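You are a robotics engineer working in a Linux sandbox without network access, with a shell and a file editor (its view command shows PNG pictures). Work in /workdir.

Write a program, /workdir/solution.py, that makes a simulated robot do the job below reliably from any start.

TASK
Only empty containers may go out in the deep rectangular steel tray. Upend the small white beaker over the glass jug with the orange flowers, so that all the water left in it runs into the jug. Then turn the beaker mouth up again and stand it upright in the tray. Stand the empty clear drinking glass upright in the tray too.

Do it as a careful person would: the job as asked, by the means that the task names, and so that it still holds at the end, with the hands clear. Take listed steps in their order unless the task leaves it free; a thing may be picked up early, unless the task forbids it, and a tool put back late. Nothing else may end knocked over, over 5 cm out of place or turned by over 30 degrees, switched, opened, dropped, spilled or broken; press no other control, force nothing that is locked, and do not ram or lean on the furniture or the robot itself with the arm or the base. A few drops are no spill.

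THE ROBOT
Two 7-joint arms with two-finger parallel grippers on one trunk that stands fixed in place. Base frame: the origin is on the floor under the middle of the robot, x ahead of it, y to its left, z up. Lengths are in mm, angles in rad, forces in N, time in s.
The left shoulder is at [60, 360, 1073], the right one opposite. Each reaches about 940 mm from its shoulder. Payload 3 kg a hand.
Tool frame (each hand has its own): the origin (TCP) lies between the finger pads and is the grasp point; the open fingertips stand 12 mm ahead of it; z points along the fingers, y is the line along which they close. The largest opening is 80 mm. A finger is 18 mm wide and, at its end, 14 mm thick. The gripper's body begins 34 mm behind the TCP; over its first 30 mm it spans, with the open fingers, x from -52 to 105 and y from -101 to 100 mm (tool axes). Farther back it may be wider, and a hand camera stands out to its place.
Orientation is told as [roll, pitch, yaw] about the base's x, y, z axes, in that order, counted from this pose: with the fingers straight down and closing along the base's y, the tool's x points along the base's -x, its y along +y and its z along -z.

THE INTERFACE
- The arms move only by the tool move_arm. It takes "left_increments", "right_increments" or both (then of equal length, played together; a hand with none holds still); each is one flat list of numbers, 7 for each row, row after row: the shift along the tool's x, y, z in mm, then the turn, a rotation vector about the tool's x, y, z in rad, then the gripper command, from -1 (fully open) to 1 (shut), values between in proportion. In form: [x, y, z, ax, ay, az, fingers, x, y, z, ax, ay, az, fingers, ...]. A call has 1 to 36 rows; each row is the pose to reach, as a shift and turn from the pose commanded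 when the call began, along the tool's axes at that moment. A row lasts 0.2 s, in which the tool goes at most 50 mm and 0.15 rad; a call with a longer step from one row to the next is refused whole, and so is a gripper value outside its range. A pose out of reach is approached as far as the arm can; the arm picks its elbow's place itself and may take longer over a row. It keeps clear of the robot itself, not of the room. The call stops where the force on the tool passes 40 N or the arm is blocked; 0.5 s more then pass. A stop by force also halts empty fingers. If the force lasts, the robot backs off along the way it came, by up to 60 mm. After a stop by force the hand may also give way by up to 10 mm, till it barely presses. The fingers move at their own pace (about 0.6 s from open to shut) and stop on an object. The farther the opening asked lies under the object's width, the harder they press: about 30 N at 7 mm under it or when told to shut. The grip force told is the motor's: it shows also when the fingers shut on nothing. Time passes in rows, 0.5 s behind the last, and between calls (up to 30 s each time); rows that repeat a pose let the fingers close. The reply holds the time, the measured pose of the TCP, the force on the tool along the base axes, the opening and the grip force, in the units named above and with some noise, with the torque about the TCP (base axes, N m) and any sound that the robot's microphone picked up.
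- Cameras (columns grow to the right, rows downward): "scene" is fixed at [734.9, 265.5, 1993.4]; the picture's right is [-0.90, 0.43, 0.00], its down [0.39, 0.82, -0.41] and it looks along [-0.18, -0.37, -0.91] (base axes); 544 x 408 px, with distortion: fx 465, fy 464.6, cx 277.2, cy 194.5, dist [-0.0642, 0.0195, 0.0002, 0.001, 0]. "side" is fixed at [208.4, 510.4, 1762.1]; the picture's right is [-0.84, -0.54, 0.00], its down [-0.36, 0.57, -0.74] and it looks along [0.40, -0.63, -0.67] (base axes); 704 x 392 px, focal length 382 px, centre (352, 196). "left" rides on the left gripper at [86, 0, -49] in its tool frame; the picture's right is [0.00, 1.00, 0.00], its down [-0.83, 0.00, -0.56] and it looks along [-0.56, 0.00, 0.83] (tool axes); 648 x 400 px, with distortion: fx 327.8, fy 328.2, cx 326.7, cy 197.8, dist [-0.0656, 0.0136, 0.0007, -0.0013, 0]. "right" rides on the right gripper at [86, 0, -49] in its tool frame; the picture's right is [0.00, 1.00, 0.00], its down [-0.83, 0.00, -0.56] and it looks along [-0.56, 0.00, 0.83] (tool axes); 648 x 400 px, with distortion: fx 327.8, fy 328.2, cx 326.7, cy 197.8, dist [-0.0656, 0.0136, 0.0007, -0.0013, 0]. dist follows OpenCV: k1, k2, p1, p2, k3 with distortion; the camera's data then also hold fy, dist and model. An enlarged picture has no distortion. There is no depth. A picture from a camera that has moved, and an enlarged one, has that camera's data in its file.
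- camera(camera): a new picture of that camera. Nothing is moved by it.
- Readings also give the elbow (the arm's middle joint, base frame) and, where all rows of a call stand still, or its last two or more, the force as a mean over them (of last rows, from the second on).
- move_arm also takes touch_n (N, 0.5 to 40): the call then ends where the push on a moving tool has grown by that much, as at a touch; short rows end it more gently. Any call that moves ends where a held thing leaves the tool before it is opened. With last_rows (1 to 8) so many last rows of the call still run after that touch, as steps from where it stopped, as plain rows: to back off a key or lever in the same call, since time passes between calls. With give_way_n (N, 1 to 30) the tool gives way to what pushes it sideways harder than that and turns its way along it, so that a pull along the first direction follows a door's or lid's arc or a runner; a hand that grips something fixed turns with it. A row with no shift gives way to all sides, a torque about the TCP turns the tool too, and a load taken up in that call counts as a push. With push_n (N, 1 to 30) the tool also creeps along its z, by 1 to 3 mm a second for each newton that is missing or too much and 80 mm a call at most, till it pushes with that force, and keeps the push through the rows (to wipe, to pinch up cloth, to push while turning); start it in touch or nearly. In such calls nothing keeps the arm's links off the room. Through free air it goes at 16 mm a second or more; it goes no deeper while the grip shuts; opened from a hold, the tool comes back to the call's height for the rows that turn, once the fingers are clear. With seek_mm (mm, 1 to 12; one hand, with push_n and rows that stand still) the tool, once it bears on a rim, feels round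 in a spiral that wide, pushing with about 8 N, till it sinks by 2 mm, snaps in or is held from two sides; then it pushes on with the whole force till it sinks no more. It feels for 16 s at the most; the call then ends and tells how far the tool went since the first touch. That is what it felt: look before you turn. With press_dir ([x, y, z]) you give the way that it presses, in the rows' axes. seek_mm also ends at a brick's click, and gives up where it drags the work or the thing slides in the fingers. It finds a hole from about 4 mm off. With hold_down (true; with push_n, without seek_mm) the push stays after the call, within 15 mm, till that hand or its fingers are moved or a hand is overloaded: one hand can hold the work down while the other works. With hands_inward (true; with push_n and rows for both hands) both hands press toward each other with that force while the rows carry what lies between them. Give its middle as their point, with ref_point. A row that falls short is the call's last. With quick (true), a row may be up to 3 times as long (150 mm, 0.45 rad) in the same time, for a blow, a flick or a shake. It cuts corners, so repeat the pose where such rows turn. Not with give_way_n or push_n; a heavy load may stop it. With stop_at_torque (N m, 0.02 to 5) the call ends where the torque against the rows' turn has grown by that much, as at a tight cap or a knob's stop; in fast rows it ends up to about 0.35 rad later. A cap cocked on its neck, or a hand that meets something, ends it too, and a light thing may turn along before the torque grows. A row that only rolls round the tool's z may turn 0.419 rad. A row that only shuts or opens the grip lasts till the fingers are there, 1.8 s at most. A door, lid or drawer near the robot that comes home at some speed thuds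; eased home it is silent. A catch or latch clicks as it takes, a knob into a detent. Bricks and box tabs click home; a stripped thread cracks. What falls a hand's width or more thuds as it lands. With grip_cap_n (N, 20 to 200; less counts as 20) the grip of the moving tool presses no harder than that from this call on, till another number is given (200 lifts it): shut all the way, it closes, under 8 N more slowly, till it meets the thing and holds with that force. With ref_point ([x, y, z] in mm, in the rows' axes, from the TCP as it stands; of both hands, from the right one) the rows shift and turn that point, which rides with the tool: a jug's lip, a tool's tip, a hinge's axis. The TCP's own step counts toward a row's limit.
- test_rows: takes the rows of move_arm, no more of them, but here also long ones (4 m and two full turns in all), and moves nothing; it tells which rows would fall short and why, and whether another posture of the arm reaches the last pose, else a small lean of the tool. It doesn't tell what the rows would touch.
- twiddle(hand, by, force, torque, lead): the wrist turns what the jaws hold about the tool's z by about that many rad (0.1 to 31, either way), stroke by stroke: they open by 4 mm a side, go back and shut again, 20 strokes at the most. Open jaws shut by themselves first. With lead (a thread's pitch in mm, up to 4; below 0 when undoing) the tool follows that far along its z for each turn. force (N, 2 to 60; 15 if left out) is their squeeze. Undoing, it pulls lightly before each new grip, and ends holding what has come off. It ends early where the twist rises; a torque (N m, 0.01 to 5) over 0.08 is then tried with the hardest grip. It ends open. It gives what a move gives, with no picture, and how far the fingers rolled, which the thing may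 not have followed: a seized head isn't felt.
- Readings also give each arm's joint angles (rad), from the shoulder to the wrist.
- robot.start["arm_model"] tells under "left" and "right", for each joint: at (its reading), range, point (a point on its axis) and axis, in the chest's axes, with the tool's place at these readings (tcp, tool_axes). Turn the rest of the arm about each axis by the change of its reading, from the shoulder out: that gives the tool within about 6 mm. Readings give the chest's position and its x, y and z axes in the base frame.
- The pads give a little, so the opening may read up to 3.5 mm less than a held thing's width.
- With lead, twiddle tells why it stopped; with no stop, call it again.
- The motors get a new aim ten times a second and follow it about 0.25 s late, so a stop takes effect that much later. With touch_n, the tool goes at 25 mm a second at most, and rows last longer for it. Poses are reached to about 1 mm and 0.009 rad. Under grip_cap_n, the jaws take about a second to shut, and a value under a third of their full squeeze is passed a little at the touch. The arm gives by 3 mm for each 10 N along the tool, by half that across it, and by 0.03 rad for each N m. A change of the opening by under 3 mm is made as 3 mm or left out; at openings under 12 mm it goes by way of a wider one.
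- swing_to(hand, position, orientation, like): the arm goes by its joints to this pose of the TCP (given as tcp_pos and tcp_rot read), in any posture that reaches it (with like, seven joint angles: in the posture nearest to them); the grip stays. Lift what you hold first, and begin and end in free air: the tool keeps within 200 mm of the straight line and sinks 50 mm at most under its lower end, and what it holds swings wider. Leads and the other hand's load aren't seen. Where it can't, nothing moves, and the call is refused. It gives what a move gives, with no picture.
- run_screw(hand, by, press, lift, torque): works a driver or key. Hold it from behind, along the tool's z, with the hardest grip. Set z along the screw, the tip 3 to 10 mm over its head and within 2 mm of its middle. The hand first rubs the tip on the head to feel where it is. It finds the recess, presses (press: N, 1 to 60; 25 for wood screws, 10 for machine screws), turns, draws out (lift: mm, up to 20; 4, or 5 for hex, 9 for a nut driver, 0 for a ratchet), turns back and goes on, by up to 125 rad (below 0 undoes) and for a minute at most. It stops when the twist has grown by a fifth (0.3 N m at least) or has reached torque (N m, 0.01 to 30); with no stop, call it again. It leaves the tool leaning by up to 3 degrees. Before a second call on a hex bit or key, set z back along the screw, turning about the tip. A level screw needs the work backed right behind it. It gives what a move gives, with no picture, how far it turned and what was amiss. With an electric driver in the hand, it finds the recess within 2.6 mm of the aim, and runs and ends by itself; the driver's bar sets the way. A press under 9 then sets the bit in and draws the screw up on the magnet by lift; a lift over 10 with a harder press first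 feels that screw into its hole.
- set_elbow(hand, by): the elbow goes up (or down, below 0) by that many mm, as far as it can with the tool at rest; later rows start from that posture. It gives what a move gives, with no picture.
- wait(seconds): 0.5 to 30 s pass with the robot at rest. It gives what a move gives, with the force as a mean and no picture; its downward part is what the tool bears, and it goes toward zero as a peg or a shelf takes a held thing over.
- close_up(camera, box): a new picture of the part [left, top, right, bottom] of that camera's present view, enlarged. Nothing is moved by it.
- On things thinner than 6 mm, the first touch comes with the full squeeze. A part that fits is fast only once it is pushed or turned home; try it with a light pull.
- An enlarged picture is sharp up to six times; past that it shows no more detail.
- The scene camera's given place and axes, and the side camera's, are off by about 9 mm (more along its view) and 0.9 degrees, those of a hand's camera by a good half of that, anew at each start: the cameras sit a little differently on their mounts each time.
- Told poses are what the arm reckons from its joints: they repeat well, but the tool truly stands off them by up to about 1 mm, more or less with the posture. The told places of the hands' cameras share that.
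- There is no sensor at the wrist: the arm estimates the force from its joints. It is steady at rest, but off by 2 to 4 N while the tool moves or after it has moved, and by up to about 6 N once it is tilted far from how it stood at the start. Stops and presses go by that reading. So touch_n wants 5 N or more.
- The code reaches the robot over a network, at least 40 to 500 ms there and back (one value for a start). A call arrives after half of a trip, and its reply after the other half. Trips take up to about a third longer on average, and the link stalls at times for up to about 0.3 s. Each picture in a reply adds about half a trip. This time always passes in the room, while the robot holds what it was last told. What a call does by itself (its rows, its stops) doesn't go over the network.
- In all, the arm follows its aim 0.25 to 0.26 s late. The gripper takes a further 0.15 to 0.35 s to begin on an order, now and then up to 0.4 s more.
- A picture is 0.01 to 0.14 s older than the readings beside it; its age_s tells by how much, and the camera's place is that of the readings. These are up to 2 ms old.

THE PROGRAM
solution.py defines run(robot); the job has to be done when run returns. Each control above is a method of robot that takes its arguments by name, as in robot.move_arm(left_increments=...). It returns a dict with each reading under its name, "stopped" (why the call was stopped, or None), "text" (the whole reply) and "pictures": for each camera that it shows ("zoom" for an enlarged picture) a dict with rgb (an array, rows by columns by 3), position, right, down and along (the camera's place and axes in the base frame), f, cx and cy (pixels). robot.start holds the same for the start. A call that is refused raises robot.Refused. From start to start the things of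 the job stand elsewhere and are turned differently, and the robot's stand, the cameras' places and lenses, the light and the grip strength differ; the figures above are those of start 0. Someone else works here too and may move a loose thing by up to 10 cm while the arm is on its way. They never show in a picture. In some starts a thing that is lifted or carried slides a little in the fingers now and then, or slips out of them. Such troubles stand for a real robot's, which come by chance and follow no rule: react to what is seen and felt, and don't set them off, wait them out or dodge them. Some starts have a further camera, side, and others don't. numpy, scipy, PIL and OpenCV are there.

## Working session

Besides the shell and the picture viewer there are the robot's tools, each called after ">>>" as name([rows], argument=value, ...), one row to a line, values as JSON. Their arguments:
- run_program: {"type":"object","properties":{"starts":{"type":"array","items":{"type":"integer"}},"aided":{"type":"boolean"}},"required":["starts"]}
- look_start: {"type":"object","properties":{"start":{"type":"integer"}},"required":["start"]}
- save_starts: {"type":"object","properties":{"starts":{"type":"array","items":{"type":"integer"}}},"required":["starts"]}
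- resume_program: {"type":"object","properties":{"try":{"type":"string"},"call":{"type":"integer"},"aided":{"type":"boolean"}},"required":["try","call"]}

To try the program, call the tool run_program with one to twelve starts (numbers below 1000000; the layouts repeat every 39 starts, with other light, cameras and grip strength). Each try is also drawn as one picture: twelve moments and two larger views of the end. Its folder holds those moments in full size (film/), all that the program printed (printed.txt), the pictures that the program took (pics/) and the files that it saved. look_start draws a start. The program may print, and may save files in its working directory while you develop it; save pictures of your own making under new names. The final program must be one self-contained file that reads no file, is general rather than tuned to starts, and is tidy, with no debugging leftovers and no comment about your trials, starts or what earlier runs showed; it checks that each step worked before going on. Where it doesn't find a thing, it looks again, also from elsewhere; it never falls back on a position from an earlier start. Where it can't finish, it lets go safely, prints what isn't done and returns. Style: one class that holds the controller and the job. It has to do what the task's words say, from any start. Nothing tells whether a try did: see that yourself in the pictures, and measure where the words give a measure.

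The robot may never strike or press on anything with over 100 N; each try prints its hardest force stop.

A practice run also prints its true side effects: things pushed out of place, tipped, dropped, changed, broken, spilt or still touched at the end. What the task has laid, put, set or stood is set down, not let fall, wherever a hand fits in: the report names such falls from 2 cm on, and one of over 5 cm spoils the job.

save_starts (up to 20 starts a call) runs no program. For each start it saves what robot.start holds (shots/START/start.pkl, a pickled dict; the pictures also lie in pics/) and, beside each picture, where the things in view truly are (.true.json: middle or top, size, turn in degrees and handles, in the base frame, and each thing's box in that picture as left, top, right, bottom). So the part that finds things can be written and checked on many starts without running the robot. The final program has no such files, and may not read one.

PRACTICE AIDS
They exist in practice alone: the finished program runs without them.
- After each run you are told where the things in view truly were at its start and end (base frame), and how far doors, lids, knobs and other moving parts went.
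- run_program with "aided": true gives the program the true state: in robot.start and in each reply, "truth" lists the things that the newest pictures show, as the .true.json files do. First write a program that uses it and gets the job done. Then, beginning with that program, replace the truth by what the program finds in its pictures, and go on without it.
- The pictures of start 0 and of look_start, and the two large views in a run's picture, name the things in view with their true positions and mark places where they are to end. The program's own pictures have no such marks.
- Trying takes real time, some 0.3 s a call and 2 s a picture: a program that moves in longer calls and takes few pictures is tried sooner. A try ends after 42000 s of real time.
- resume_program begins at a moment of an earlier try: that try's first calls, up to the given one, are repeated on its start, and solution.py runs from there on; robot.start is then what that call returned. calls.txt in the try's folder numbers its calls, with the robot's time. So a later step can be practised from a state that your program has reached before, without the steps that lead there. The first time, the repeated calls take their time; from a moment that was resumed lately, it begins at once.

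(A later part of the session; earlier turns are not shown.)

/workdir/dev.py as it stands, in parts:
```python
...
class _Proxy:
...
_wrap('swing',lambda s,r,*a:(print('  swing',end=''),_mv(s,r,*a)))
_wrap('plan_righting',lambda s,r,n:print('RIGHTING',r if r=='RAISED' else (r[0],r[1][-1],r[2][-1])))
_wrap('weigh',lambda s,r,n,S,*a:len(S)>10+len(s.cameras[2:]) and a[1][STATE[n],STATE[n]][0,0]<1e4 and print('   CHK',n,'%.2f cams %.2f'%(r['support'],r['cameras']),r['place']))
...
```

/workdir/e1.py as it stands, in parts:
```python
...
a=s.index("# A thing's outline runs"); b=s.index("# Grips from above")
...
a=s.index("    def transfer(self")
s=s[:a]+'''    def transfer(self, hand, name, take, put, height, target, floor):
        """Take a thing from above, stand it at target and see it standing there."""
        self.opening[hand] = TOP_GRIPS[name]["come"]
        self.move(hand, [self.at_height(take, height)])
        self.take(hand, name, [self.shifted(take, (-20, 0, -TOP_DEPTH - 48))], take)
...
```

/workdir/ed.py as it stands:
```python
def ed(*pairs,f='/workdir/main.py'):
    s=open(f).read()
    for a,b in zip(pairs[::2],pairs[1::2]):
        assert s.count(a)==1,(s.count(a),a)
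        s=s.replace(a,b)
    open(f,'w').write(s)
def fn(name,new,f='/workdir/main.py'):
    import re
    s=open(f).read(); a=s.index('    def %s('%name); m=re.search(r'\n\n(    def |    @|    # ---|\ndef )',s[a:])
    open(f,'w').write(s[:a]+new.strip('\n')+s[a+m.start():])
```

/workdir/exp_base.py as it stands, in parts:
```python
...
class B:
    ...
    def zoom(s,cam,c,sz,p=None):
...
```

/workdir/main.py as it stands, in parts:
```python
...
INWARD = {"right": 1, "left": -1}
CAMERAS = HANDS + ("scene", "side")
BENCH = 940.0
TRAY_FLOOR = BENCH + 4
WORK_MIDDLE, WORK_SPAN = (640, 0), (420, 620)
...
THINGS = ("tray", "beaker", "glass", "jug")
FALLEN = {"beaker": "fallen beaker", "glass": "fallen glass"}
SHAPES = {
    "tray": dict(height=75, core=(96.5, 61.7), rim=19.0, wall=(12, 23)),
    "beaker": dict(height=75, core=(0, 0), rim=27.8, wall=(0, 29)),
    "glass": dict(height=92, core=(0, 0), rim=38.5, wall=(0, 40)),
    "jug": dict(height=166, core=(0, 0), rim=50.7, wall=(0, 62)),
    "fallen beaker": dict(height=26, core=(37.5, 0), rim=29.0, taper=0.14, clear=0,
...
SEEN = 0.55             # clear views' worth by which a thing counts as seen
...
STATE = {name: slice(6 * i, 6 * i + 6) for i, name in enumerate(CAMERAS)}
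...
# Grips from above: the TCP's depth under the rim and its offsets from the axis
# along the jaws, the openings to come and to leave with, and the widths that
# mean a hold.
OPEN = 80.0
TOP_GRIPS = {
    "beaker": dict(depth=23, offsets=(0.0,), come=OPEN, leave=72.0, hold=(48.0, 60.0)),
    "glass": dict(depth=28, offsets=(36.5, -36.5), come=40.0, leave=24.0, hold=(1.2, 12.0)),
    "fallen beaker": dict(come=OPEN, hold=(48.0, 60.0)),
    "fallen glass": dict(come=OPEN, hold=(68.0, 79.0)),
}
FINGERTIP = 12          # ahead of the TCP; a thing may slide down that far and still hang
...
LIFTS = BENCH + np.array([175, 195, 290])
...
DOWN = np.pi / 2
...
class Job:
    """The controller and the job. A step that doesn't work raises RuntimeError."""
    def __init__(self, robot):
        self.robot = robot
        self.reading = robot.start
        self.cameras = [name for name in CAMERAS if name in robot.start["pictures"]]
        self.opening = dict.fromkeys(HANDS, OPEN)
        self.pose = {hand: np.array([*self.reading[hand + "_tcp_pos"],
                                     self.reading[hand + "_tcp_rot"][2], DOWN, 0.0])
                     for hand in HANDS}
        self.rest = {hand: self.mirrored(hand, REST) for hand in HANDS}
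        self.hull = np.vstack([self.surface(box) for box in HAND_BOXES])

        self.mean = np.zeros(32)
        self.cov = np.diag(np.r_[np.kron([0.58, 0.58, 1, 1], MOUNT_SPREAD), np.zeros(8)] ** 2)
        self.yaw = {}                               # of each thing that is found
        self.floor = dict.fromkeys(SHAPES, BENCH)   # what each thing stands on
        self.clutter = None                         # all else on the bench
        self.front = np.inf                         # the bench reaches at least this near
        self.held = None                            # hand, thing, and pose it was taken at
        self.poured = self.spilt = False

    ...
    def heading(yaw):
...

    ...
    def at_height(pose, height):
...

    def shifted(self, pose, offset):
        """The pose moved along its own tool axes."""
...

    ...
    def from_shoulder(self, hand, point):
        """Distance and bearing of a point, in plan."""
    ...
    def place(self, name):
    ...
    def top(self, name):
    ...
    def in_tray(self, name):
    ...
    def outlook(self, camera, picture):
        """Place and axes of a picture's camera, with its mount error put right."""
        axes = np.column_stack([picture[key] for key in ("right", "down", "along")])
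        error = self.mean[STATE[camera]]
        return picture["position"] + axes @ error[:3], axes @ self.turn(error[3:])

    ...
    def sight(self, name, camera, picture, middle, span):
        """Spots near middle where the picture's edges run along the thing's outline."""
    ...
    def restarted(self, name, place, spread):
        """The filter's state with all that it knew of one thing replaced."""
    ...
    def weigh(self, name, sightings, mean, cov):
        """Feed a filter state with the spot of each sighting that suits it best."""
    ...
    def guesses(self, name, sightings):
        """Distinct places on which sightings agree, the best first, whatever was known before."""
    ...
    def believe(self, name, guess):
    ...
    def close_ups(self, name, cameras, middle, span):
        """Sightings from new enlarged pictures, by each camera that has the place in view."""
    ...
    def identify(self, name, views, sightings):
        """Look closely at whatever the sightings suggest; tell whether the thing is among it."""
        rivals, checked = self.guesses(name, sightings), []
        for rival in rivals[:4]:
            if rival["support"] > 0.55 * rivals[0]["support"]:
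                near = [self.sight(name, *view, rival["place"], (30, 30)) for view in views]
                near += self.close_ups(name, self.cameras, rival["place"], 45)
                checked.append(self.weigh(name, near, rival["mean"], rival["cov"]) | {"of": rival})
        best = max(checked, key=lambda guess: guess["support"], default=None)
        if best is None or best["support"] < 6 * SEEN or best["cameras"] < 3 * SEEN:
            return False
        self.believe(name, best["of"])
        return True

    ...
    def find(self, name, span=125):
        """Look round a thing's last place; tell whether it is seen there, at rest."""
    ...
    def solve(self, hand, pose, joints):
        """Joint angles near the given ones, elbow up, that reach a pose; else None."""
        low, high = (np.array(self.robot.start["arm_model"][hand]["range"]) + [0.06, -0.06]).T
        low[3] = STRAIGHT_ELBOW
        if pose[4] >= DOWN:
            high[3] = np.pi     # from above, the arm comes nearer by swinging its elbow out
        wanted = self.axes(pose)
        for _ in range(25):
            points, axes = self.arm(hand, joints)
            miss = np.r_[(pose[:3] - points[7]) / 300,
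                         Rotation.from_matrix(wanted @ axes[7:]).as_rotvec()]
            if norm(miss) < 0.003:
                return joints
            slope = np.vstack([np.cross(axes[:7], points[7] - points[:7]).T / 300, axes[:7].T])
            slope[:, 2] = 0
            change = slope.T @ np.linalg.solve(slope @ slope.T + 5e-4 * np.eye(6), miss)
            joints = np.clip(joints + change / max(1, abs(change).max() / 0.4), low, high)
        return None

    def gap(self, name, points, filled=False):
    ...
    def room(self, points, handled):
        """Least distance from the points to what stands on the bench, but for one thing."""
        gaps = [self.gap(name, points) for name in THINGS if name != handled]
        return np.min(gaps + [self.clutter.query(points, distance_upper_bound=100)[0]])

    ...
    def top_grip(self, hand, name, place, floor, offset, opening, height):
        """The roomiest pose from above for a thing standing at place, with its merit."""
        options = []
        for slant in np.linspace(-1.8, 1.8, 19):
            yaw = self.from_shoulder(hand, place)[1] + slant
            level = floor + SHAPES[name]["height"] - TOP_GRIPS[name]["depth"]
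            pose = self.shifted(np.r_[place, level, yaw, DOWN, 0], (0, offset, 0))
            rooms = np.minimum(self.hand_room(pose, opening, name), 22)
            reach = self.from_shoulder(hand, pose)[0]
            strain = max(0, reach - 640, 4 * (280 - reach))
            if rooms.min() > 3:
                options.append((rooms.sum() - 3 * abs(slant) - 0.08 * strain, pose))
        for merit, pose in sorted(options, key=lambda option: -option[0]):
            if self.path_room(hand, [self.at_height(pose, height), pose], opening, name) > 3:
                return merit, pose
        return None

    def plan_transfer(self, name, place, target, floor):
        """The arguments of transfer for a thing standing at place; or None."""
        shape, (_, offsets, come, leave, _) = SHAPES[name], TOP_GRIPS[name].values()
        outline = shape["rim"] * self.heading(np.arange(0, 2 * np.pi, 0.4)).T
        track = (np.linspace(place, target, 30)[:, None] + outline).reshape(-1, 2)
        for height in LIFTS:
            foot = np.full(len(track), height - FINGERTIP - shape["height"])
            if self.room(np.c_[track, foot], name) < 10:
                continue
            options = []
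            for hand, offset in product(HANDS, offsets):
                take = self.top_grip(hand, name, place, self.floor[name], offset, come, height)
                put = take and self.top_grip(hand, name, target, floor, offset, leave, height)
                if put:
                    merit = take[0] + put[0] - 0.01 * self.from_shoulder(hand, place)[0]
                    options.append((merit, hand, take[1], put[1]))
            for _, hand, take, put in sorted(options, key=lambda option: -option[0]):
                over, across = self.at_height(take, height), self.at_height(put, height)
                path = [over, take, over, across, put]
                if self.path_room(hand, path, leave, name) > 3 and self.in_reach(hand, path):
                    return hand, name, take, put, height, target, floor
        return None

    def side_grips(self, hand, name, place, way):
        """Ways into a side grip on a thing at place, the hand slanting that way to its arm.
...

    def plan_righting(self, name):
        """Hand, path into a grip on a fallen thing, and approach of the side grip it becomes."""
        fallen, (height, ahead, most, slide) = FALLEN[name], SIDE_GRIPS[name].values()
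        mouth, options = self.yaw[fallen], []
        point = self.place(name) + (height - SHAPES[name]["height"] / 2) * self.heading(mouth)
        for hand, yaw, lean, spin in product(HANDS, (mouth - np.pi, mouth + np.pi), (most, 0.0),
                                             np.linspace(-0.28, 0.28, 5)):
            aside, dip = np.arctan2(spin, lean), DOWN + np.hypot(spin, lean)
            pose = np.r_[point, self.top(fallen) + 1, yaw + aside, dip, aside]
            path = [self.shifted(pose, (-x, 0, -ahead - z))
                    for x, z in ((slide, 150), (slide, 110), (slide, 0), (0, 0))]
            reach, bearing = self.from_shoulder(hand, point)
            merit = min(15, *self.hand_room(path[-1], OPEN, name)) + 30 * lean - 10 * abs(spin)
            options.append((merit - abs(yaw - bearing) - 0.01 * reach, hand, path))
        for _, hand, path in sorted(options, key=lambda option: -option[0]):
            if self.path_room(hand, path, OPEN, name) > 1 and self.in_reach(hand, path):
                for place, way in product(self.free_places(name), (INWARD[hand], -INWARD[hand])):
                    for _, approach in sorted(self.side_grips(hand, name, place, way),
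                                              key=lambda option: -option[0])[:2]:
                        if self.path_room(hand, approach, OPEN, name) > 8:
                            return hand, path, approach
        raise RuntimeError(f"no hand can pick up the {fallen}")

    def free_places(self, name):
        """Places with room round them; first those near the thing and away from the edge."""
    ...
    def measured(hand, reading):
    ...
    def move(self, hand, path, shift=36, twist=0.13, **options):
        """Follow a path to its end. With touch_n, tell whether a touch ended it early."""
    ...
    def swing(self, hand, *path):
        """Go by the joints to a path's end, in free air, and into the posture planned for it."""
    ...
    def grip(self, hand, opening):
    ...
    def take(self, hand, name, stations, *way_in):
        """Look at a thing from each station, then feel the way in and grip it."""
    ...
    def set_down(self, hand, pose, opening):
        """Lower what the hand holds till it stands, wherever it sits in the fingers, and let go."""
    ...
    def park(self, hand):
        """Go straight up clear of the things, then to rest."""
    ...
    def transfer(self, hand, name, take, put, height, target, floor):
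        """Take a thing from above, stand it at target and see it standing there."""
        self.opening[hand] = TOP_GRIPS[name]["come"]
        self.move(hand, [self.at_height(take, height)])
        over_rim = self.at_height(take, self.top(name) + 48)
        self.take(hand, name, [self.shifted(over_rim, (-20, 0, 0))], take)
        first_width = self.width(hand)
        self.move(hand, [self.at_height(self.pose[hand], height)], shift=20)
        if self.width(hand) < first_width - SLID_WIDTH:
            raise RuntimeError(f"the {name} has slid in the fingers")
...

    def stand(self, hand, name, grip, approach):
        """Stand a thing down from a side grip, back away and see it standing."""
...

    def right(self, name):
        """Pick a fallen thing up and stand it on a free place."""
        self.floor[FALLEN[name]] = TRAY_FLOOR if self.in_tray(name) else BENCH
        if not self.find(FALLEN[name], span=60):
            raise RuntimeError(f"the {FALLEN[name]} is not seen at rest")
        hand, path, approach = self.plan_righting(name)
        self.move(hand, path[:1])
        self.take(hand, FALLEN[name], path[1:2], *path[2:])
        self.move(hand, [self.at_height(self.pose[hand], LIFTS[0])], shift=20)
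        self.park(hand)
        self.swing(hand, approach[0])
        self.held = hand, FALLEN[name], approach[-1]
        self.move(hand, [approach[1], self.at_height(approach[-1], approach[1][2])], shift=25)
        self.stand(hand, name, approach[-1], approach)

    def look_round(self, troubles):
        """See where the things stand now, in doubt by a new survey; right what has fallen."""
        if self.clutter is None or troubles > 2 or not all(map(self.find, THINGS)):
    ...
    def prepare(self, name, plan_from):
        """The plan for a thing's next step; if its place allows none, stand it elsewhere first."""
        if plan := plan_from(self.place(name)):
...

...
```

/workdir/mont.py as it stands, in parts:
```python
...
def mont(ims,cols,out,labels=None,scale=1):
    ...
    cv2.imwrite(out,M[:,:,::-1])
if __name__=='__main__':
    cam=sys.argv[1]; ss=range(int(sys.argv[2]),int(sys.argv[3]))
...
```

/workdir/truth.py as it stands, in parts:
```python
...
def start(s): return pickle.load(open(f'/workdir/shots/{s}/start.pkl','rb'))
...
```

View /workdir/v/emp31.png

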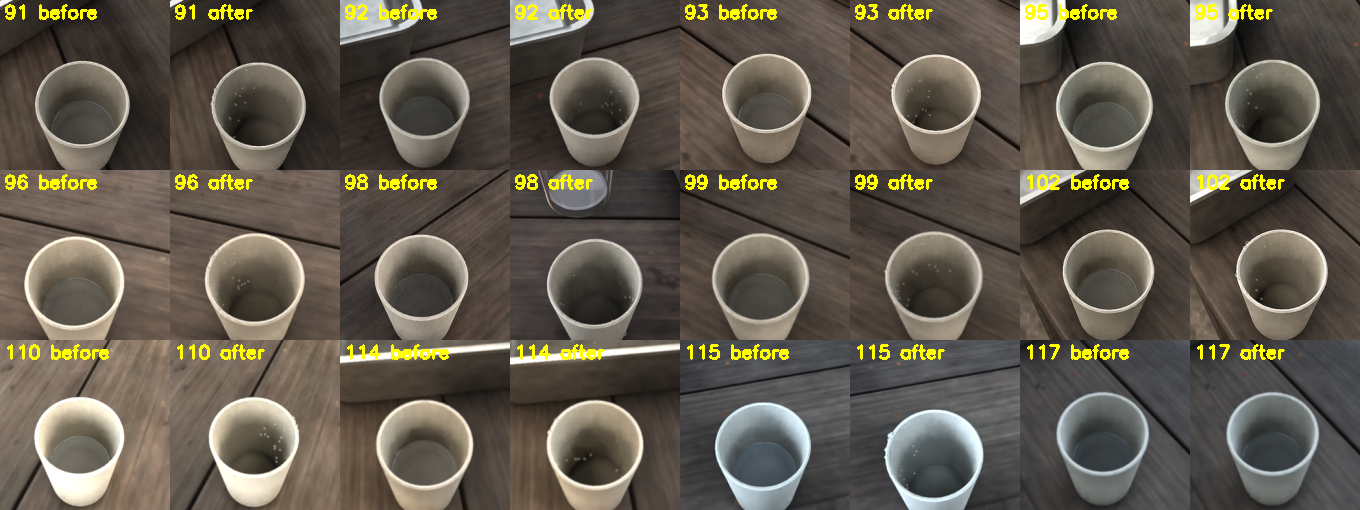

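```bash
cd /workdir && cat > f1.py <<'EOF'
import sys,glob,json,pickle
exec(open('main.py').read())
from mont import mont
np.set_printoptions(precision=2,suppress=True,linewidth=200)
def load(f):
    p=json.load(open(f[:-3]+'json')); p['rgb']=cv2.imread(f)[:,:,::-1].copy(); p['file']=f; return p
def setup(d,n,lo,hi):
    P=[load(f) for f in sorted(glob.glob(d+'/*.png'))]
    num=lambda p:int(p['file'].split('/')[-1][:3]); kind=lambda p:p['file'].split('_')[-1][:-4]
    class Fake: start=pickle.load(open(f'shots/{n}/start.pkl','rb'))
    j=Job(Fake)
    views=[(kind(p),p) for p in P if lo<=num(p)<=hi and kind(p)!='zoom']
    def cam(p):
        for c in j.cameras[2:]:
            if norm(np.subtract(p['position'],Fake.start['pictures'][c]['position']))<5: return c
        return 'right' if p['position'][1]<0 else 'left'
    zooms=[(cam(p),p) for p in P if lo<=num(p)<=hi and kind(p)=='zoom']
    return j,views,zooms
if __name__=='__main__':
    j,views,zooms=setup('keep/p95',95,124,220)
    for n,c in (('tray',(518,45)),('glass',(527,375)),('jug',(874,35))):
        g=j.guesses(n,[j.sight(n,*v,np.array(c),(50,50)) for v in views])[0]; j.believe(n,g); print(n,g['place'],g['support'])
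    N='fallen beaker'; c=np.array([521,-112.]); S=[]; ims=[];lab=[]
    for cam,p in views+zooms[-8:]:
        s=j.sight(N,cam,p,c,(30,30)); S.append(s)
        print(p['file'][-14:],cam,[(round(float(w),2),pt[:2].round().tolist(),round(np.degrees(y))) for w,pt,y in s['spots'][:2]])
        o,A=j.outlook(cam,p); x,y,z=(np.r_[c,966]-o)@A; u,v,r=p['cx']+p['f']*x/z,p['cy']+p['f']*y/z,p['f']*85/abs(z)
        ims.append(cv2.warpAffine(p['rgb'],np.array([[r/100,0,u-r],[0,r/100,v-r]]),(200,200),flags=cv2.WARP_INVERSE_MAP|cv2.INTER_CUBIC)); lab.append(p['file'][9:12]+cam)
    for g in j.guesses(N,S)[:2]: print(g['support'],g['cameras'],g['place'],np.degrees(g['yaw']))
    F=[load(f) for f in sorted(glob.glob('runs/031_start117/pics/*zoom.png'))]
    for p in [p for p in F if p['position'][2]<1200 and p['along'][2]<-0.8][:1]:
        ims.append(cv2.resize(p['rgb'],(200,200),interpolation=cv2.INTER_AREA)); lab.append('117 after')
    mont(ims,7,'v/a.png',lab)
EOF
python f1.py
```

```text
tray [517.14  45.75] 8.132055232808156
glass [525.33 377.35] 4.659152050386728
jug [875.31  36.11] 4.2159213143699175
/124_right.png right [(0.85, [519.0, -111.0], 159)]
/126_right.png right [(0.85, [521.0, -111.0], 159)]
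/128_right.png right [(0.79, [520.0, -112.0], 159)]
/131_right.png right [(0.8, [521.0, -112.0], 159)]
/133_right.png right []
5/137_left.png left []
5/139_left.png left []
5/141_left.png left []
5/143_left.png left []
5/146_left.png left []
/148_scene.png scene [(0.15, [516.0, -116.0], 348)]
5/149_side.png side []
5/213_zoom.png right [(0.81, [520.0, -111.0], 159)]
5/214_zoom.png left []
5/215_zoom.png scene [(0.01, [517.0, -114.0], 351)]
5/216_zoom.png side [(0.07, [529.0, -93.0], 81)]
5/217_zoom.png right [(0.85, [520.0, -111.0], 159)]
5/218_zoom.png left []
5/219_zoom.png scene []
5/220_zoom.png side []
4.787412622670433 1.140295648602693 [ 519.8  -111.99] 158.73114876727362
```

View /workdir/v/a.png

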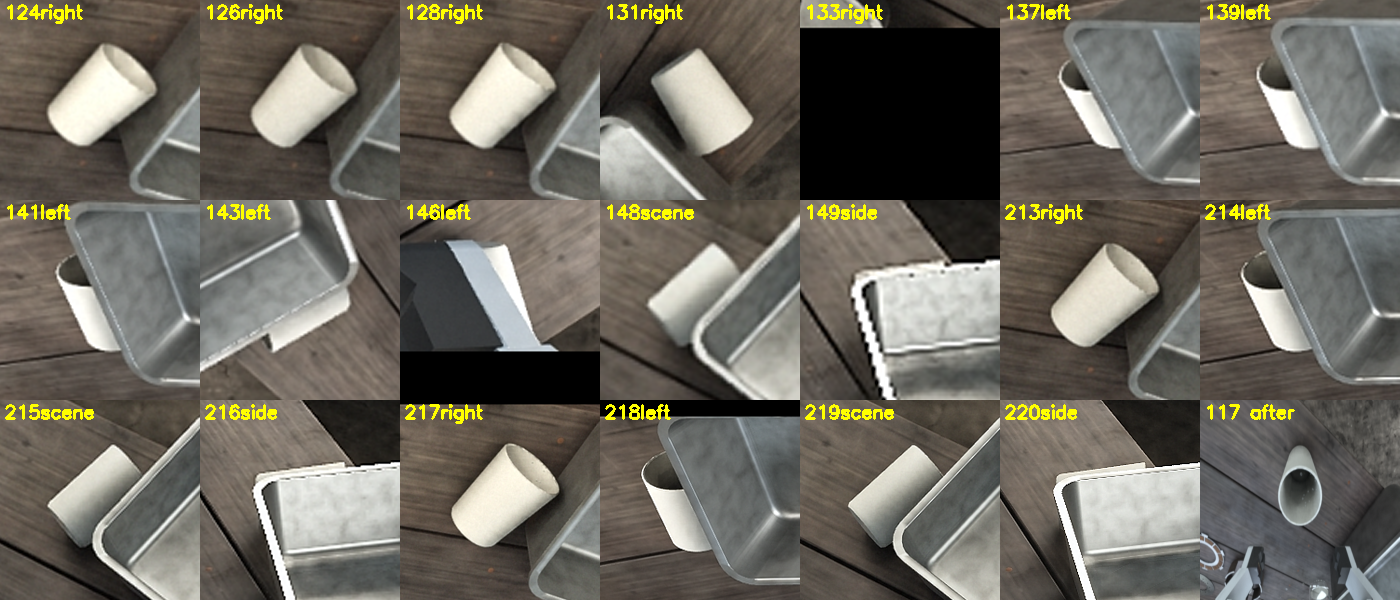

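```bash
cd /workdir && nproc && cat > f2.py <<'EOF'
from f1 import *
from multiprocessing import Pool
cv2.setNumThreads(1)
def one(d):
    kind=lambda f:f.split('_')[-1][:-4]
    F=[f for f in sorted(glob.glob(d+'/pics/*.png')) if kind(f)!='zoom']
    class Fake: start=dict(pickle.load(open('shots/95/start.pkl','rb')))
    Fake.start['pictures']={kind(f):load(f) for f in F if '/000_' in f}
    j=Job(Fake); views=[(kind(f),load(f)) for f in F if '/000_' not in f][:10+len(j.cameras[2:])]
    for n in THINGS:
        j.believe(n,j.guesses(n,[j.sight(n,*v,WORK_MIDDLE,WORK_SPAN) for v in views])[0])
    o=[d[-8:]]
    for n,N in FALLEN.items():
        c=(j.place(n)+j.place('tray'))/2+[60,0]
        G=j.guesses(N,[j.sight(N,*v,c,(260,330)) for v in views])[:2]
        for g in G:
            near=[j.sight(N,*v,g['place'],(30,30)) for v in views]; w=j.weigh(N,near,g['mean'],g['cov'])
            k=min(THINGS,key=lambda k:norm(j.place(k)-w['place']))
            o.append('%s %.2f/%.2f %s+%d'%(n[0],w['support'],w['cameras'],k,norm(j.place(k)-w['place'])))
    return ' | '.join(o)
with Pool(4) as p:
    for r in p.imap(one,sorted(glob.glob('runs/031_*'))): print(r,flush=True)
EOF
OMP_NUM_THREADS=1 timeout 570 python f2.py
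```

```text
2
start102 | b 0.17/0.17 beaker+30 | b 0.35/0.35 tray+99 | g 0.00/0.02 beaker+103 | g 0.23/0.23 beaker+93
start110 | b 2.35/1.00 beaker+6 | b 0.32/0.32 tray+55 | g 0.00/0.00 beaker+112 | g 0.34/1.97 glass+252
start114 | b 0.07/1.01 beaker+3 | b 0.22/0.29 jug+187 | g 0.08/0.08 glass+303 | g 0.81/1.58 beaker+21
start115 | b 2.33/1.00 beaker+13 | b 0.46/1.00 beaker+16 | g 0.08/0.09 beaker+49 | g 0.90/1.00 tray+57
```

```bash
cd /workdir && python - <<'EOF'
from ed import ed, fn
ed('''# along the jaws, the openings to come and to leave with, and the widths that
# mean a hold.
''','''# along the jaws, the openings to come and to leave with, and the widths that
# mean a hold. A fallen beaker fits between the jaws by its ends, a glass doesn't.
''',
'''    "fallen beaker": dict(come=OPEN, hold=(48.0, 60.0)),
    "fallen glass": dict(come=OPEN, hold=(68.0, 79.0)),
''','''    "fallen beaker": dict(depth=-22, offsets=(0.0,), come=OPEN, leave=OPEN, hold=(48.0, 78.0)),
    "fallen glass": dict(depth=0, offsets=(), come=OPEN, leave=OPEN, hold=(68.0, 79.0)),
''',
'''        """Look closely at whatever the sightings suggest; tell whether the thing is among it."""
''','''        """Look closely at whatever the sightings suggest; tell whether the thing is among it.

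        Two cameras have to agree on a standing thing; a fallen one lies so low
        that it may be hidden from all but one.
        """
        support, cameras = (6 * SEEN, 3 * SEEN) if name in THINGS else (4 * SEEN, SEEN)
''',
'''best["support"] < 6 * SEEN or best["cameras"] < 3 * SEEN:''','''best["support"] < support or best["cameras"] < cameras:''',
'''for name in THINGS if name != handled]''','''for name in THINGS if STATE[name] != STATE[handled]]''',
'''        options = []
        for slant in np.linspace(-1.8, 1.8, 19):
            yaw = self.from_shoulder(hand, place)[1] + slant
            level = floor + SHAPES[name]["height"] - TOP_GRIPS[name]["depth"]
            pose = self.shifted(np.r_[place, level, yaw, DOWN, 0], (0, offset, 0))
''','''        shape, bearing = SHAPES[name], self.from_shoulder(hand, place)[1]
        level = floor + shape["height"] - TOP_GRIPS[name]["depth"]
        slants, options = np.linspace(-1.8, 1.8, 19), []
        if name not in THINGS:      # by the upper edges of its ends, which lean back
            place = place - shape["height"] * shape["taper"] / 2 * self.heading(self.yaw[name])
            slants = [(self.yaw[name] - bearing) % np.pi - np.pi / 2]
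        for slant in slants:
            pose = self.shifted(np.r_[place, level, bearing + slant, DOWN, 0], (0, offset, 0))
''',
'''"""The roomiest pose from above for a thing standing at place, with its merit."""''','''"""The roomiest pose from above for a thing at place, with its merit."""''',
'''"""The arguments of transfer for a thing standing at place; or None."""''','''"""The arguments of transfer for a thing at place; or None."""''',
'''        outline = shape["rim"] * self.heading(np.arange(0, 2 * np.pi, 0.4)).T
''','''        outline = (shape["core"][0] + shape["rim"]) * self.heading(np.arange(0, 2 * np.pi, 0.4)).T
''',
'''        over_rim = self.at_height(take, self.top(name) + 48)
''','''        over_rim = self.at_height(take, max(self.top(name), self.top("tray")) + 48)
''',
'''        """Take a thing from above, stand it at target and see it standing there."""''','''        """Take a thing from above, set it down at target and see that it is there."""''',
'''    def plan_righting(self, name):
        """Hand, path into a grip on a fallen thing, and approach of the side grip it becomes."""
''','''    def plan_righting(self, name, place):
        """Hand, path into a grip on a thing lying at place, and approach to stand it; or None."""
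''',
'''        point = self.place(name) + (height''','''        point = place + (height''',
'''                for place, way in product(self.free_places(name), (INWARD[hand], -INWARD[hand])):
                    for _, approach in sorted(self.side_grips(hand, name, place, way),
''','''                for free, way in product(self.free_places(name), (INWARD[hand], -INWARD[hand])):
                    for _, approach in sorted(self.side_grips(hand, name, free, way),
''',
'''        raise RuntimeError(f"no hand can pick up the {fallen}")
''','''        return None
''',
'''if its place allows none, stand it elsewhere first."""''','''if its place allows none, put it elsewhere first."""''')
fn('right','''
    def right(self, name):
        """Pick a fallen thing up and stand it on a free place."""
        fallen = FALLEN[name]
        self.floor[fallen] = TRAY_FLOOR if self.in_tray(name) else BENCH
        if not self.find(fallen, span=60):
            raise RuntimeError(f"the {fallen} is not seen at rest")
        hand, path, approach = self.prepare(fallen, lambda place: self.plan_righting(name, place))
        self.move(hand, path[:1])
        self.take(hand, fallen, path[1:2], *path[2:])
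        self.move(hand, [self.at_height(self.pose[hand], LIFTS[0])], shift=20)
        self.park(hand)
        self.swing(hand, approach[0])
        self.held = hand, fallen, approach[-1]
        self.move(hand, [approach[1], self.at_height(approach[-1], approach[1][2])], shift=25)
        self.stand(hand, name, approach[-1], approach)
''')
EOF
awk 'length>100' main.py
cat > f3.py <<'EOF'
from t3 import *
j=setup(17); N='fallen beaker'; print([j.place(k) for k in THINGS],j.front)
j.mean[STATE[N]]=520,-111; j.yaw[N]=np.radians(159); t0=time.time()
print('direct',j.plan_righting('beaker',j.place(N)),time.time()-t0)
r=j.prepare(N,lambda p:j.plan_righting('beaker',p)); print(j.log,r[0],r[1][-1],r[2][-1],time.time()-t0)
EOF
python f3.py
cat > devres2.py <<'EOF'

def run(robot):
    r=_Proxy(robot); r.start=dict(robot.start); r.start['pictures']={}
    for c in CAMERAS:
        try: r.start['pictures'][c]=r.camera(camera=c)['pictures'][c]
        except robot.Refused: pass
    j=Job(r); j.poured=True
    j.mean,j.cov=j.restarted(LOST,LAST,5); j.yaw[LOST]=0
    j.run(); print(' '*3000)
EOF
(cat main.py dev.py devres2.py; echo "LOST,LAST='beaker',(530,-60)") > solution.py
```

```text
[array([518.,  45.]), array([ 587., -142.]), array([527., 375.]), array([874.09,  34.91])] 420.0205347274425
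direct None 0.4966139793395996
['f r z175 r524>536 rm 7 7 STAGE[ 555. -156.]'] right [ 542.68 -152.44  970.78   -1.37    1.9    -1.  ] [ 552.39 -168.84  991.99    0.82    0.25    3.14] 1.1816833019256592
```

>>> resume_program(try="031_start95", call=93, aided=true)

```text
start 95: the program crashed; ended at 335 s after 101 calls; force stops 0; side effects: detergent cup tipped; picture: runs/033_start95/film.png
truly, at the start (base frame, mm): beaker of detergent middle [587.0, -142.0, 978.0], turned 170.0 degrees; glass jug middle [898.0, 37.0, 1023.0], turned -175.0 degrees; wash tray top [518.0, 45.0, 944.0], turned 79.0 degrees; tumbler middle [527.0, 375.0, 986.0], turned 155.0 degrees
truly, at the end (base frame, mm): beaker of detergent middle [521.0, -112.0, 966.0], turned -121.0 degrees; glass jug middle [898.0, 37.0, 1023.0], turned -175.0 degrees; wash tray top [518.0, 45.0, 944.0], turned 79.0 degrees; tumbler middle [527.0, 375.0, 986.0], turned 155.0 degrees
truly, parts that move: degreaser spray trigger turns from 0 (shut) to 20 (open) degrees: -0 at the start, -0 to -0 on the way, -0 at the end
 [517.27  44.52] err [-0.73 -0.48] yaw 79
   gs beaker 12 [(1.18, 781, -413), (1.16, 775, -292), (1.15, 707, -344)]
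   CHK beaker 2.62 cams 1.72 [ 781.85 -413.87]
   CHK beaker 2.50 cams 1.60 [ 775.71 -292.63]
   CHK beaker 2.07 cams 1.22 [ 713.29 -344.35]
   CHK beaker 1.84 cams 1.00 [ 723.16 -448.06]
   gs fallen beaker 36 [(0.61, 521, -113), (0.2, 615, 88), (0.16, 593, -6)]
   CHK fallen beaker 3.91 cams 1.16 [ 521.14 -112.8 ]
BEL fallen beaker sup 0.61 [ 521.92 -113.47] err [ 0.92 -1.47] yaw 157
   gs glass 12 [(4.5, 525, 375), (1.11, 900, -160), (0.96, 846, 581)]
   CHK glass 7.60 cams 3.54 [525.94 375.41]
BEL glass sup 4.50 [525.9  375.41] err [-1.1   0.41] yaw 0
   gs jug 12 [(4.03, 875, 35), (1.23, 995, -61), (1.02, 1001, 38)]
   CHK jug 7.42 cams 4.00 [875.57  34.94]
BEL jug sup 4.03 [875.79  35.26] err [1.69 0.35] yaw 0
SURVEY ['beaker']
   gs fallen beaker ri,le,sc,si, [(0.84, 521, -110), (0.02, 499, -79)]
BEL fallen beaker sup 0.82 [ 521.42 -111.04] err [0.42 0.96] yaw 157
Traceback (most recent call last):
  File "solution.py", line 1049, in run
    j.run(); print(' '*3000)
    ~~~~~^^
  File "solution.py", line 977, in run
    while undone and self.attempt(steps[undone[0]]):
                     ~~~~~~~~~~~~^^^^^^^^^^^^^^^^^^
  File "solution.py", line 964, in attempt
    self.look_round(count)
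    ~~~~~~~~~~~~~~~^^^^^^^
  File "solution.py", line 912, in look_round
    self.right(name)
    ~~~~~~~~~~^^^^^^
  File "solution.py", line 897, in right
    hand, path, approach = self.prepare(fallen, lambda place: self.plan_righting(name, place))
                           ~~~~~~~~~~~~^^^^^^^^^^^^^^^^^^^^^^^^^^^^^^^^^^^^^^^^^^^^^^^^^^^^^^^
  File "solution.py", line 1018, in g
    try: r=f(s,*a,**k)
           ~^^^^^^^^^^
  File "solution.py", line 916, in prepare
    if plan := plan_from(self.place(name)):
               ~~~~~~~~~^^^^^^^^^^^^^^^^^^
  File "solution.py", line 897, in <lambda>
    hand, path, approach = self.prepare(fallen, lambda place: self.plan_righting(name, place))
                                                              ~~~~~~~~~~~~~~~~~~^^^^^^^^^^^^^
  File "solution.py", line 1020, in g
    after(s,r,*a,**k); return r
    ~~~~~^^^^^^^^^^^^
TypeError: <lambda>() takes 3 positional arguments but 4 were given
```

```bash
cd /workdir && python - <<'EOF'
from ed import ed
ed("lambda s,r,n:print('RIGHTING',r if r=='RAISED' else (r[0],r[1][-1],r[2][-1]))","lambda s,r,n,p:print('RIGHTING',p,r if r in (None,'RAISED') else (r[0],r[1][-1],r[2][-1]))",f='dev.py')
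EOF
(cat main.py dev.py devres2.py; echo "LOST,LAST='beaker',(530,-60)") > solution.py
```

```text
(no output)
```

>>> resume_program(try="031_start95", call=93, aided=true)

```text
start 95: the program ran to its end; ended at 466 s after 213 calls; force stops 0; side effects: none; picture: runs/034_start95/film.png
truly, at the start (base frame, mm): beaker of detergent middle [587.0, -142.0, 978.0], turned 170.0 degrees; glass jug middle [898.0, 37.0, 1023.0], turned -175.0 degrees; wash tray top [518.0, 45.0, 944.0], turned 79.0 degrees; tumbler middle [527.0, 375.0, 986.0], turned 155.0 degrees
truly, at the end (base frame, mm): beaker of detergent middle [515.0, 6.0, 982.0], turned 115.0 degrees; glass jug middle [898.0, 37.0, 1023.0], turned -175.0 degrees; wash tray top [519.0, 47.0, 944.0], turned 79.0 degrees; tumbler middle [527.0, 87.0, 990.0], turned 98.0 degrees
truly, parts that move: degreaser spray trigger turns from 0 (shut) to 20 (open) degrees: -0 at the start, -0 to -0 on the way, -0 at the end
```

```bash
cd /workdir && d=$(ls -d runs/* | tail -1); echo $d; sed -n '/^SURVEY/,$p' $d/printed.txt | sed -E 's/ q \[[^]]*\]//' | cut -c1-190 | head -70
```

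```text
runs/034_start95
SURVEY ['beaker']
   gs fallen beaker ri,le,sc,si, [(0.83, 522, -109)]
BEL fallen beaker sup 0.81 [ 521.55 -110.64] err [0.55 1.36] yaw 159
RIGHTING [ 521.55 -110.64] None
RIGHTING [ 555.41 -155.64] ('right', array([ 543.08, -152.05,  970.78,   -1.37,    1.9 ,   -1.  ]), array([ 553.12, -158.77,  991.99,    0.94,    0.25,    3.14]))
TRANSFER ('fallen beaker', array([ 521.55, -110.64]), array([ 555.41, -155.64]), 940.0) ('right', array([ 523.24, -111.29,  988.  ,    1.2 ,    1.57,    0.  ]), array([ 557.1 , -156.29,  988
  mv 350 r [ 523.24 -111.29 1115.      1.2     1.57    0.  ] e1.4 el104,1395 F [-0.6, -0.7, 0.8] w 80.0   
  mv 351 r [ 530.46  -92.64 1063.      1.2     1.57    0.  ] e0.4 el128,1390 F [2.1, -1.1, -0.8] w 80.0   
   gs fallen beaker ri, [(0.88, 523, -112)]
BEL fallen beaker sup 0.86 [ 522.46 -111.7 ] err [1.46 0.3 ] yaw 159
  mv 354 r [ 524.16 -112.35 1034.      1.2     1.57    0.  ] e0.3 el126,1391 F [1.7, -0.4, 1.0] w 80.0   
  mv 357 r [ 524.16 -112.35  988.      1.2     1.57    0.  ] e0.4 el145,1385 F [0.8, -1.5, 2.4] w 80.0   
  mv 359 r [ 524.16 -112.35  988.      1.2     1.57    0.  ] e0.5 el145,1385 F [0.8, -1.7, 2.7] w 56.6   
  mv 361 r [ 523.7  -112.3  1115.7     1.2     1.57    0.  ] e0.0 el104,1395 F [2.0, -2.5, -0.2] w 40.6 RAISED ng left the tool; the commanded pose is now the measured one [('stopped in row 
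Trouble: the fallen beaker is not in the fingers.
  mv 365 r [ 300.   -330.   1430.      0.2     1.57    0.  ] e0.8 el-76,1370 F [0.9, 0.9, -1.1] w 0.0   
  swing  mv 366 r [ 300.   -330.   1430.      0.2     1.57    0.  ] e0.5 el-74,1371 F [1.2, 1.0, -0.8] w 0.0   
  mv 368 r [ 300.   -330.   1430.      0.2     1.57    0.  ] e0.3 el-74,1371 F [0.9, -0.4, 0.1] w 80.0   
   gs tray ri,le,sc,si, [(3.34, 517, 46), (0.67, 554, 76), (0.56, 543, 5)]
BEL tray sup 3.32 [518.34  45.92] err [0.34 0.92] yaw 79
   gs beaker ri,le,sc,si, [(2.41, 502, -97)]
BEL beaker sup 2.41 [502.21 -97.02] err [ 0.21 -3.02] yaw 0
   gs beaker ri,le,sc,si, [(2.53, 502, -96)]
BEL beaker sup 2.52 [502.16 -96.94] err [ 0.16 -2.94] yaw 0
   gs glass le,sc,si, [(2.84, 525, 374), (0.09, 560, 439), (0.03, 487, 308)]
BEL glass sup 2.80 [526.23 374.46] err [-0.77 -0.54] yaw 0
   gs jug ri,le,sc,si, [(2.83, 875, 35), (1.05, 988, -65), (0.9, 874, 56)]
BEL jug sup 2.77 [875.42  34.84] err [ 1.33 -0.07] yaw 0
   gs tray ri,le,sc,si, [(3.49, 517, 46), (0.63, 554, 76), (0.58, 542, 5)]
BEL tray sup 3.48 [518.26  45.88] err [0.26 0.88] yaw 79
   gs beaker ri,le,sc,si, [(2.59, 500, -97)]
BEL beaker sup 2.55 [501.4  -97.65] err [-0.6  -3.65] yaw 0
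   gs glass le,sc,si, [(2.93, 526, 374), (0.06, 571, 432)]
BEL glass sup 2.90 [526.65 374.16] err [-0.35 -0.84] yaw 0
   gs jug ri,le,sc,si, [(3.02, 876, 35), (1.08, 988, -65), (0.4, 888, 135)]
BEL jug sup 2.99 [875.35  34.73] err [ 1.26 -0.18] yaw 0
TRANSFER ('beaker', array([501.24, -97.75]), array([508.31,  -5.17]), 944.0) ('right', array([501.24, -97.75, 992.  ,   1.34,   1.57,   0.  ]), array([508.31,  -5.17, 996.  ,   0.87,   1.57,
  mv 388 r [ 501.24  -97.75 1115.      1.34    1.57    0.  ] e0.7 el92,1397 F [1.3, 1.9, 2.6] w 80.0   
  mv 390 r [ 505.89  -78.3  1063.      1.34    1.57    0.  ] e0.8 el114,1393 F [1.5, 0.3, 2.5] w 80.0   
   gs beaker ri, [(0.72, 501, -95)]
BEL beaker sup 0.71 [501.31 -96.68] err [-0.69 -2.68] yaw 0
  mv 391 r [ 501.31  -96.68 1038.      1.34    1.57    0.  ] e0.5 el112,1394 F [1.0, -0.1, 1.8] w 80.0   
  mv 394 r [501.31 -96.68 992.     1.34   1.57   0.  ] e0.4 el131,1389 F [0.8, -1.4, 2.4] w 80.0   
  mv 396 r [501.31 -96.68 992.     1.34   1.57   0.  ] e0.4 el131,1389 F [0.8, -1.2, 1.8] w 55.4   
  mv 398 r [ 501.31  -96.68 1115.      1.34    1.57    0.  ] e1.0 el92,1397 F [1.9, 1.3, -1.5] w 55.4   
  mv 400 r [ 508.31   -5.17 1115.      0.87    1.57    0.  ] e0.3 el137,1385 F [-1.3, -1.9, 1.6] w 55.4   
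   gs tray sc, [(0.77, 520, 46), (0.28, 556, 78), (0.26, 528, 84)]
BEL tray sup 0.76 [519.41  46.01] err [ 0.41 -0.99] yaw 81
  mv 402 r [ 508.31   -5.17 1041.      0.87    1.57    0.  ] e1.0 el154,1379 F [2.1, -0.4, 1.8] w 55.4   
  mv 408 r [508.5   -4.9  996.     0.87   1.57   0.  ] e0.0 el168,1372 F [1.6, -0.8, 2.2] w 55.4 True ose now lies on the row's line, as far along as the tool got [('stopped in row 26 (right
  mv 410 r [508.5   -4.9  996.     0.87   1.57   0.  ] e0.1 el168,1372 F [1.6, -1.0, 1.9] w 72.2   
  mv 412 r [ 508.5    -4.9  1115.      0.87    1.57    0.  ] e0.9 el137,1385 F [0.7, -0.1, 1.0] w 72.2   
   gs beaker ri, [(1.0, 515, 5)]
BEL beaker sup 0.76 [514.88   4.28] err [-0.12 -1.72] yaw 0
  mv 416 r [ 300.   -330.   1430.      0.2     1.57    0.  ] e0.6 el-72,1370 F [-0.3, 0.8, 1.3] w 80.0   
  swing  mv 417 r [ 300.   -330.   1430.      0.2     1.57    0.  ] e0.5 el-73,1371 F [-0.1, 0.5, 1.8] w 80.0   
   gs tray ri,le,sc,si, [(3.65, 519, 47), (0.79, 553, 41), (0.7, 544, 7)]
BEL tray sup 3.63 [519.27  46.7 ] err [ 0.27 -0.3 ] yaw 78
   gs beaker ri,le,sc,si, [(3.51, 514, 4), (0.07, 496, 25), (0.04, 494, -18)]
BEL beaker sup 3.50 [514.74   4.55] err [-0.26 -1.45] yaw 0
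   gs glass le,sc,si, [(2.94, 526, 374), (0.09, 561, 440)]
BEL glass sup 2.93 [526.66 374.19] err [-0.34 -0.81] yaw 0
   gs jug ri,le,sc,si, [(2.97, 875, 34), (1.02, 987, -67), (0.41, 888, 135)]
BEL jug sup 2.96 [875.39  34.55] err [ 1.3  -0.36] yaw 0
TRANSFER ('glass', array([526.66, 374.18]), array([528.41,  89.65]), 944.0) ('left', array([ 527.77,  337.69, 1004.  ,    0.03,    1.57,    0.  ]), array([ 499.3 ,   67.64, 1008.  ,   -0.92,
  mv 428 l [ 527.77  337.69 1135.      0.03    1.57    0.  ] e0.9 el54,1400 F [-1.3, -0.4, 1.6] w 40.2   
  mv 430 l [ 547.76  338.3  1080.      0.03    1.57    0.  ] e0.6 el83,1399 F [-1.1, -1.2, 3.0] w 40.2   
   gs glass le, [(1.0, 528, 374)]
BEL glass sup 0.97 [528.07 374.5 ] err [ 1.07 -0.5 ] yaw 0
  mv 431 l [ 529.18  338.02 1050.      0.03    1.57    0.  ] e0.4 el74,1399 F [-1.5, -0.2, 3.0] w 40.2   
```

```bash
cd /workdir && grep -v -e close_up -e camera runs/034_start95/calls.txt | awk '$2>330 && $2<370'; head -2 runs/034_start95/calls.txt; cat > probe.py <<'EOF'

def run(robot):
    class P:
        Refused=robot.Refused
        def __getattr__(s,k): return getattr(robot,k)
    r=P(); r.start=dict(robot.start); r.start['pictures']={}
    for c in CAMERAS:
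        rep=robot.camera(camera=c); r.start['pictures'][c]=rep['pictures'][c]
        print([{k:v for k,v in t.items() if k!='box'} for t in rep.get('truth',[]) if 'beaker' in t['name']])
    j=Job(r); print(robot.start['right_tcp_pos'],robot.start['right_gripper_width'],robot.start['right_gripper_force'])
    list(j.close_ups('beaker',('left','scene'),np.array(robot.start['right_tcp_pos'][:2]),80))
EOF
cat main.py probe.py > solution.py
```

```text
195 345.2 s test_rows
196 345.5 s test_rows
197 349.6 s move_arm
198 351.1 s move_arm
200 354.0 s move_arm
201 356.8 s move_arm
202 359.2 s move_arm
203 361.2 s move_arm
204 364.8 s move_arm
205 365.8 s swing_to
206 367.6 s move_arm
1 1.9 s swing_to
2 3.6 s swing_to
```

>>> resume_program(try="034_start95", call=202, aided=true)

```text
start 95: the program ran to its end; ended at 361 s after 6 calls; force stops 0; side effects: detergent cup tipped; detergent cup is still touched; picture: runs/035_start95/film.png
truly, at the start (base frame, mm): beaker of detergent middle [587.0, -142.0, 978.0], turned 170.0 degrees; glass jug middle [898.0, 37.0, 1023.0], turned -175.0 degrees; wash tray top [518.0, 45.0, 944.0], turned 79.0 degrees; tumbler middle [527.0, 375.0, 986.0], turned 155.0 degrees
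truly, at the end (base frame, mm): beaker of detergent middle [510.0, -112.0, 972.0], turned -175.0 degrees; glass jug middle [898.0, 37.0, 1023.0], turned -175.0 degrees; wash tray top [518.0, 45.0, 944.0], turned 79.0 degrees; tumbler middle [527.0, 375.0, 986.0], turned 155.0 degrees; steel wash tray middle [518.0, 45.0, 977.0], turned 79.0 degrees; empty clutch basket middle [790.0, -215.0, 966.0], turned -90.0 degrees; cork-lined clutch plate middle [780.0, -340.0, 942.0], turned -60.0 degrees; cork-lined clutch plate middle [790.0, -455.0, 942.0], turned -78.0 degrees
truly, parts that move: degreaser spray trigger turns from 0 (shut) to 20 (open) degrees: -0 at the start, -0 to -0 on the way, -0 at the end
[{'name': 'beaker of detergent', 'centre': [510.0, -112.0, 972.0], 'size': [58.0, 57.0, 75.0], 'yaw': -175.0, 'tilt': 73, 'foot_top_z': [930.0, 1015.0]}]
[{'name': 'beaker of detergent', 'centre': [510.0, -112.0, 972.0], 'size': [58.0, 57.0, 75.0], 'yaw': -175.0, 'tilt': 73, 'foot_top_z': [930.0, 1015.0]}]
[{'name': 'beaker of detergent', 'centre': [510.0, -112.0, 972.0], 'size': [58.0, 57.0, 75.0], 'yaw': -175.0, 'tilt': 73, 'foot_top_z': [930.0, 1015.0]}]
[{'name': 'beaker of detergent', 'centre': [510.0, -112.0, 972.0], 'size': [58.0, 57.0, 75.0], 'yaw': -175.0, 'tilt': 73, 'foot_top_z': [930.0, 1015.0]}]
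[524.2, -112.1, 987.4] 56.6 37.9
```

```bash
cd /workdir && cat > last.py <<'EOF'
import glob,cv2,sys
from mont import mont
d=sorted(glob.glob('runs/*'))[-1]
F=[f for f in sorted(glob.glob(d+'/pics/*.png')) if f.endswith(('right.png','zoom.png'))][-int(sys.argv[1]):]
ims=[]
for f in F:
    im=cv2.imread(f)[:,:,::-1]; h,w=im.shape[:2]; s=min(h,w); ims.append(cv2.resize(im[(h-s)//2:(h+s)//2,(w-s)//2:(w+s)//2],(360,360),interpolation=cv2.INTER_AREA))
mont(ims,min(4,len(ims)),'v/a.png',[f.split('/')[-1] for f in F])
EOF
python last.py 3
```

```text
(no output)
```

View /workdir/v/a.png

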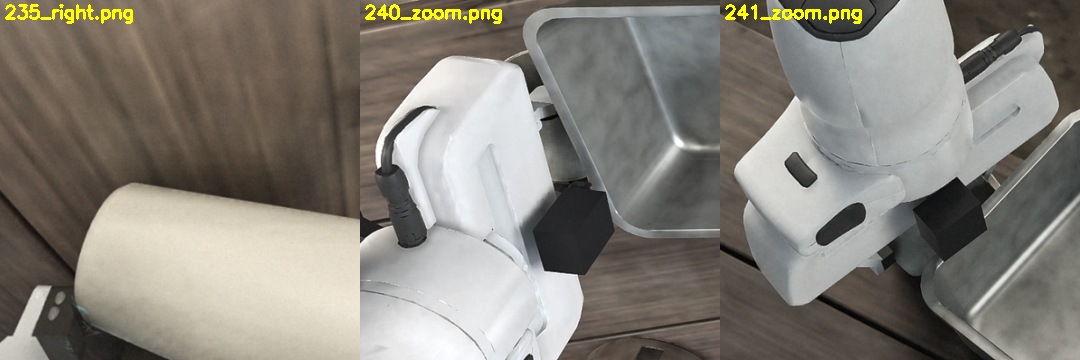

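```bash
cd /workdir && cat > probe.py <<'EOF'

def run(robot):
    j=Job(robot); h='right'; R=robot.start
    def show():
        r=robot.camera(camera=h); R=j.reading
        print([(t['centre'],t['tilt']) for t in r.get('truth',[]) if 'beaker' in t['name']], R[h+'_tcp_pos'], R[h+'_gripper_width'],R[h+'_gripper_force'], R[h+'_wrist_force'],R['stopped'])
    p,A=j.measured(h,R); j.pose[h]=np.r_[p,R[h+'_tcp_rot'][2],DOWN,0]
    j.move(h,[j.at_height(j.pose[h],BENCH+53)],shift=3); show()
    j.grip(h,0); show()
    j.move(h,[j.at_height(j.pose[h],1115)],shift=20); show()
    j.move(h,[j.pose[h]+[35,-60,0,0,0,0]],shift=20); show()
    j.set_down(h,j.at_height(j.pose[h],BENCH+53),OPEN); show()
    j.move(h,[j.at_height(j.pose[h],1115)],shift=20); show()
EOF
cat main.py probe.py > solution.py
```

```text
(no output)
```

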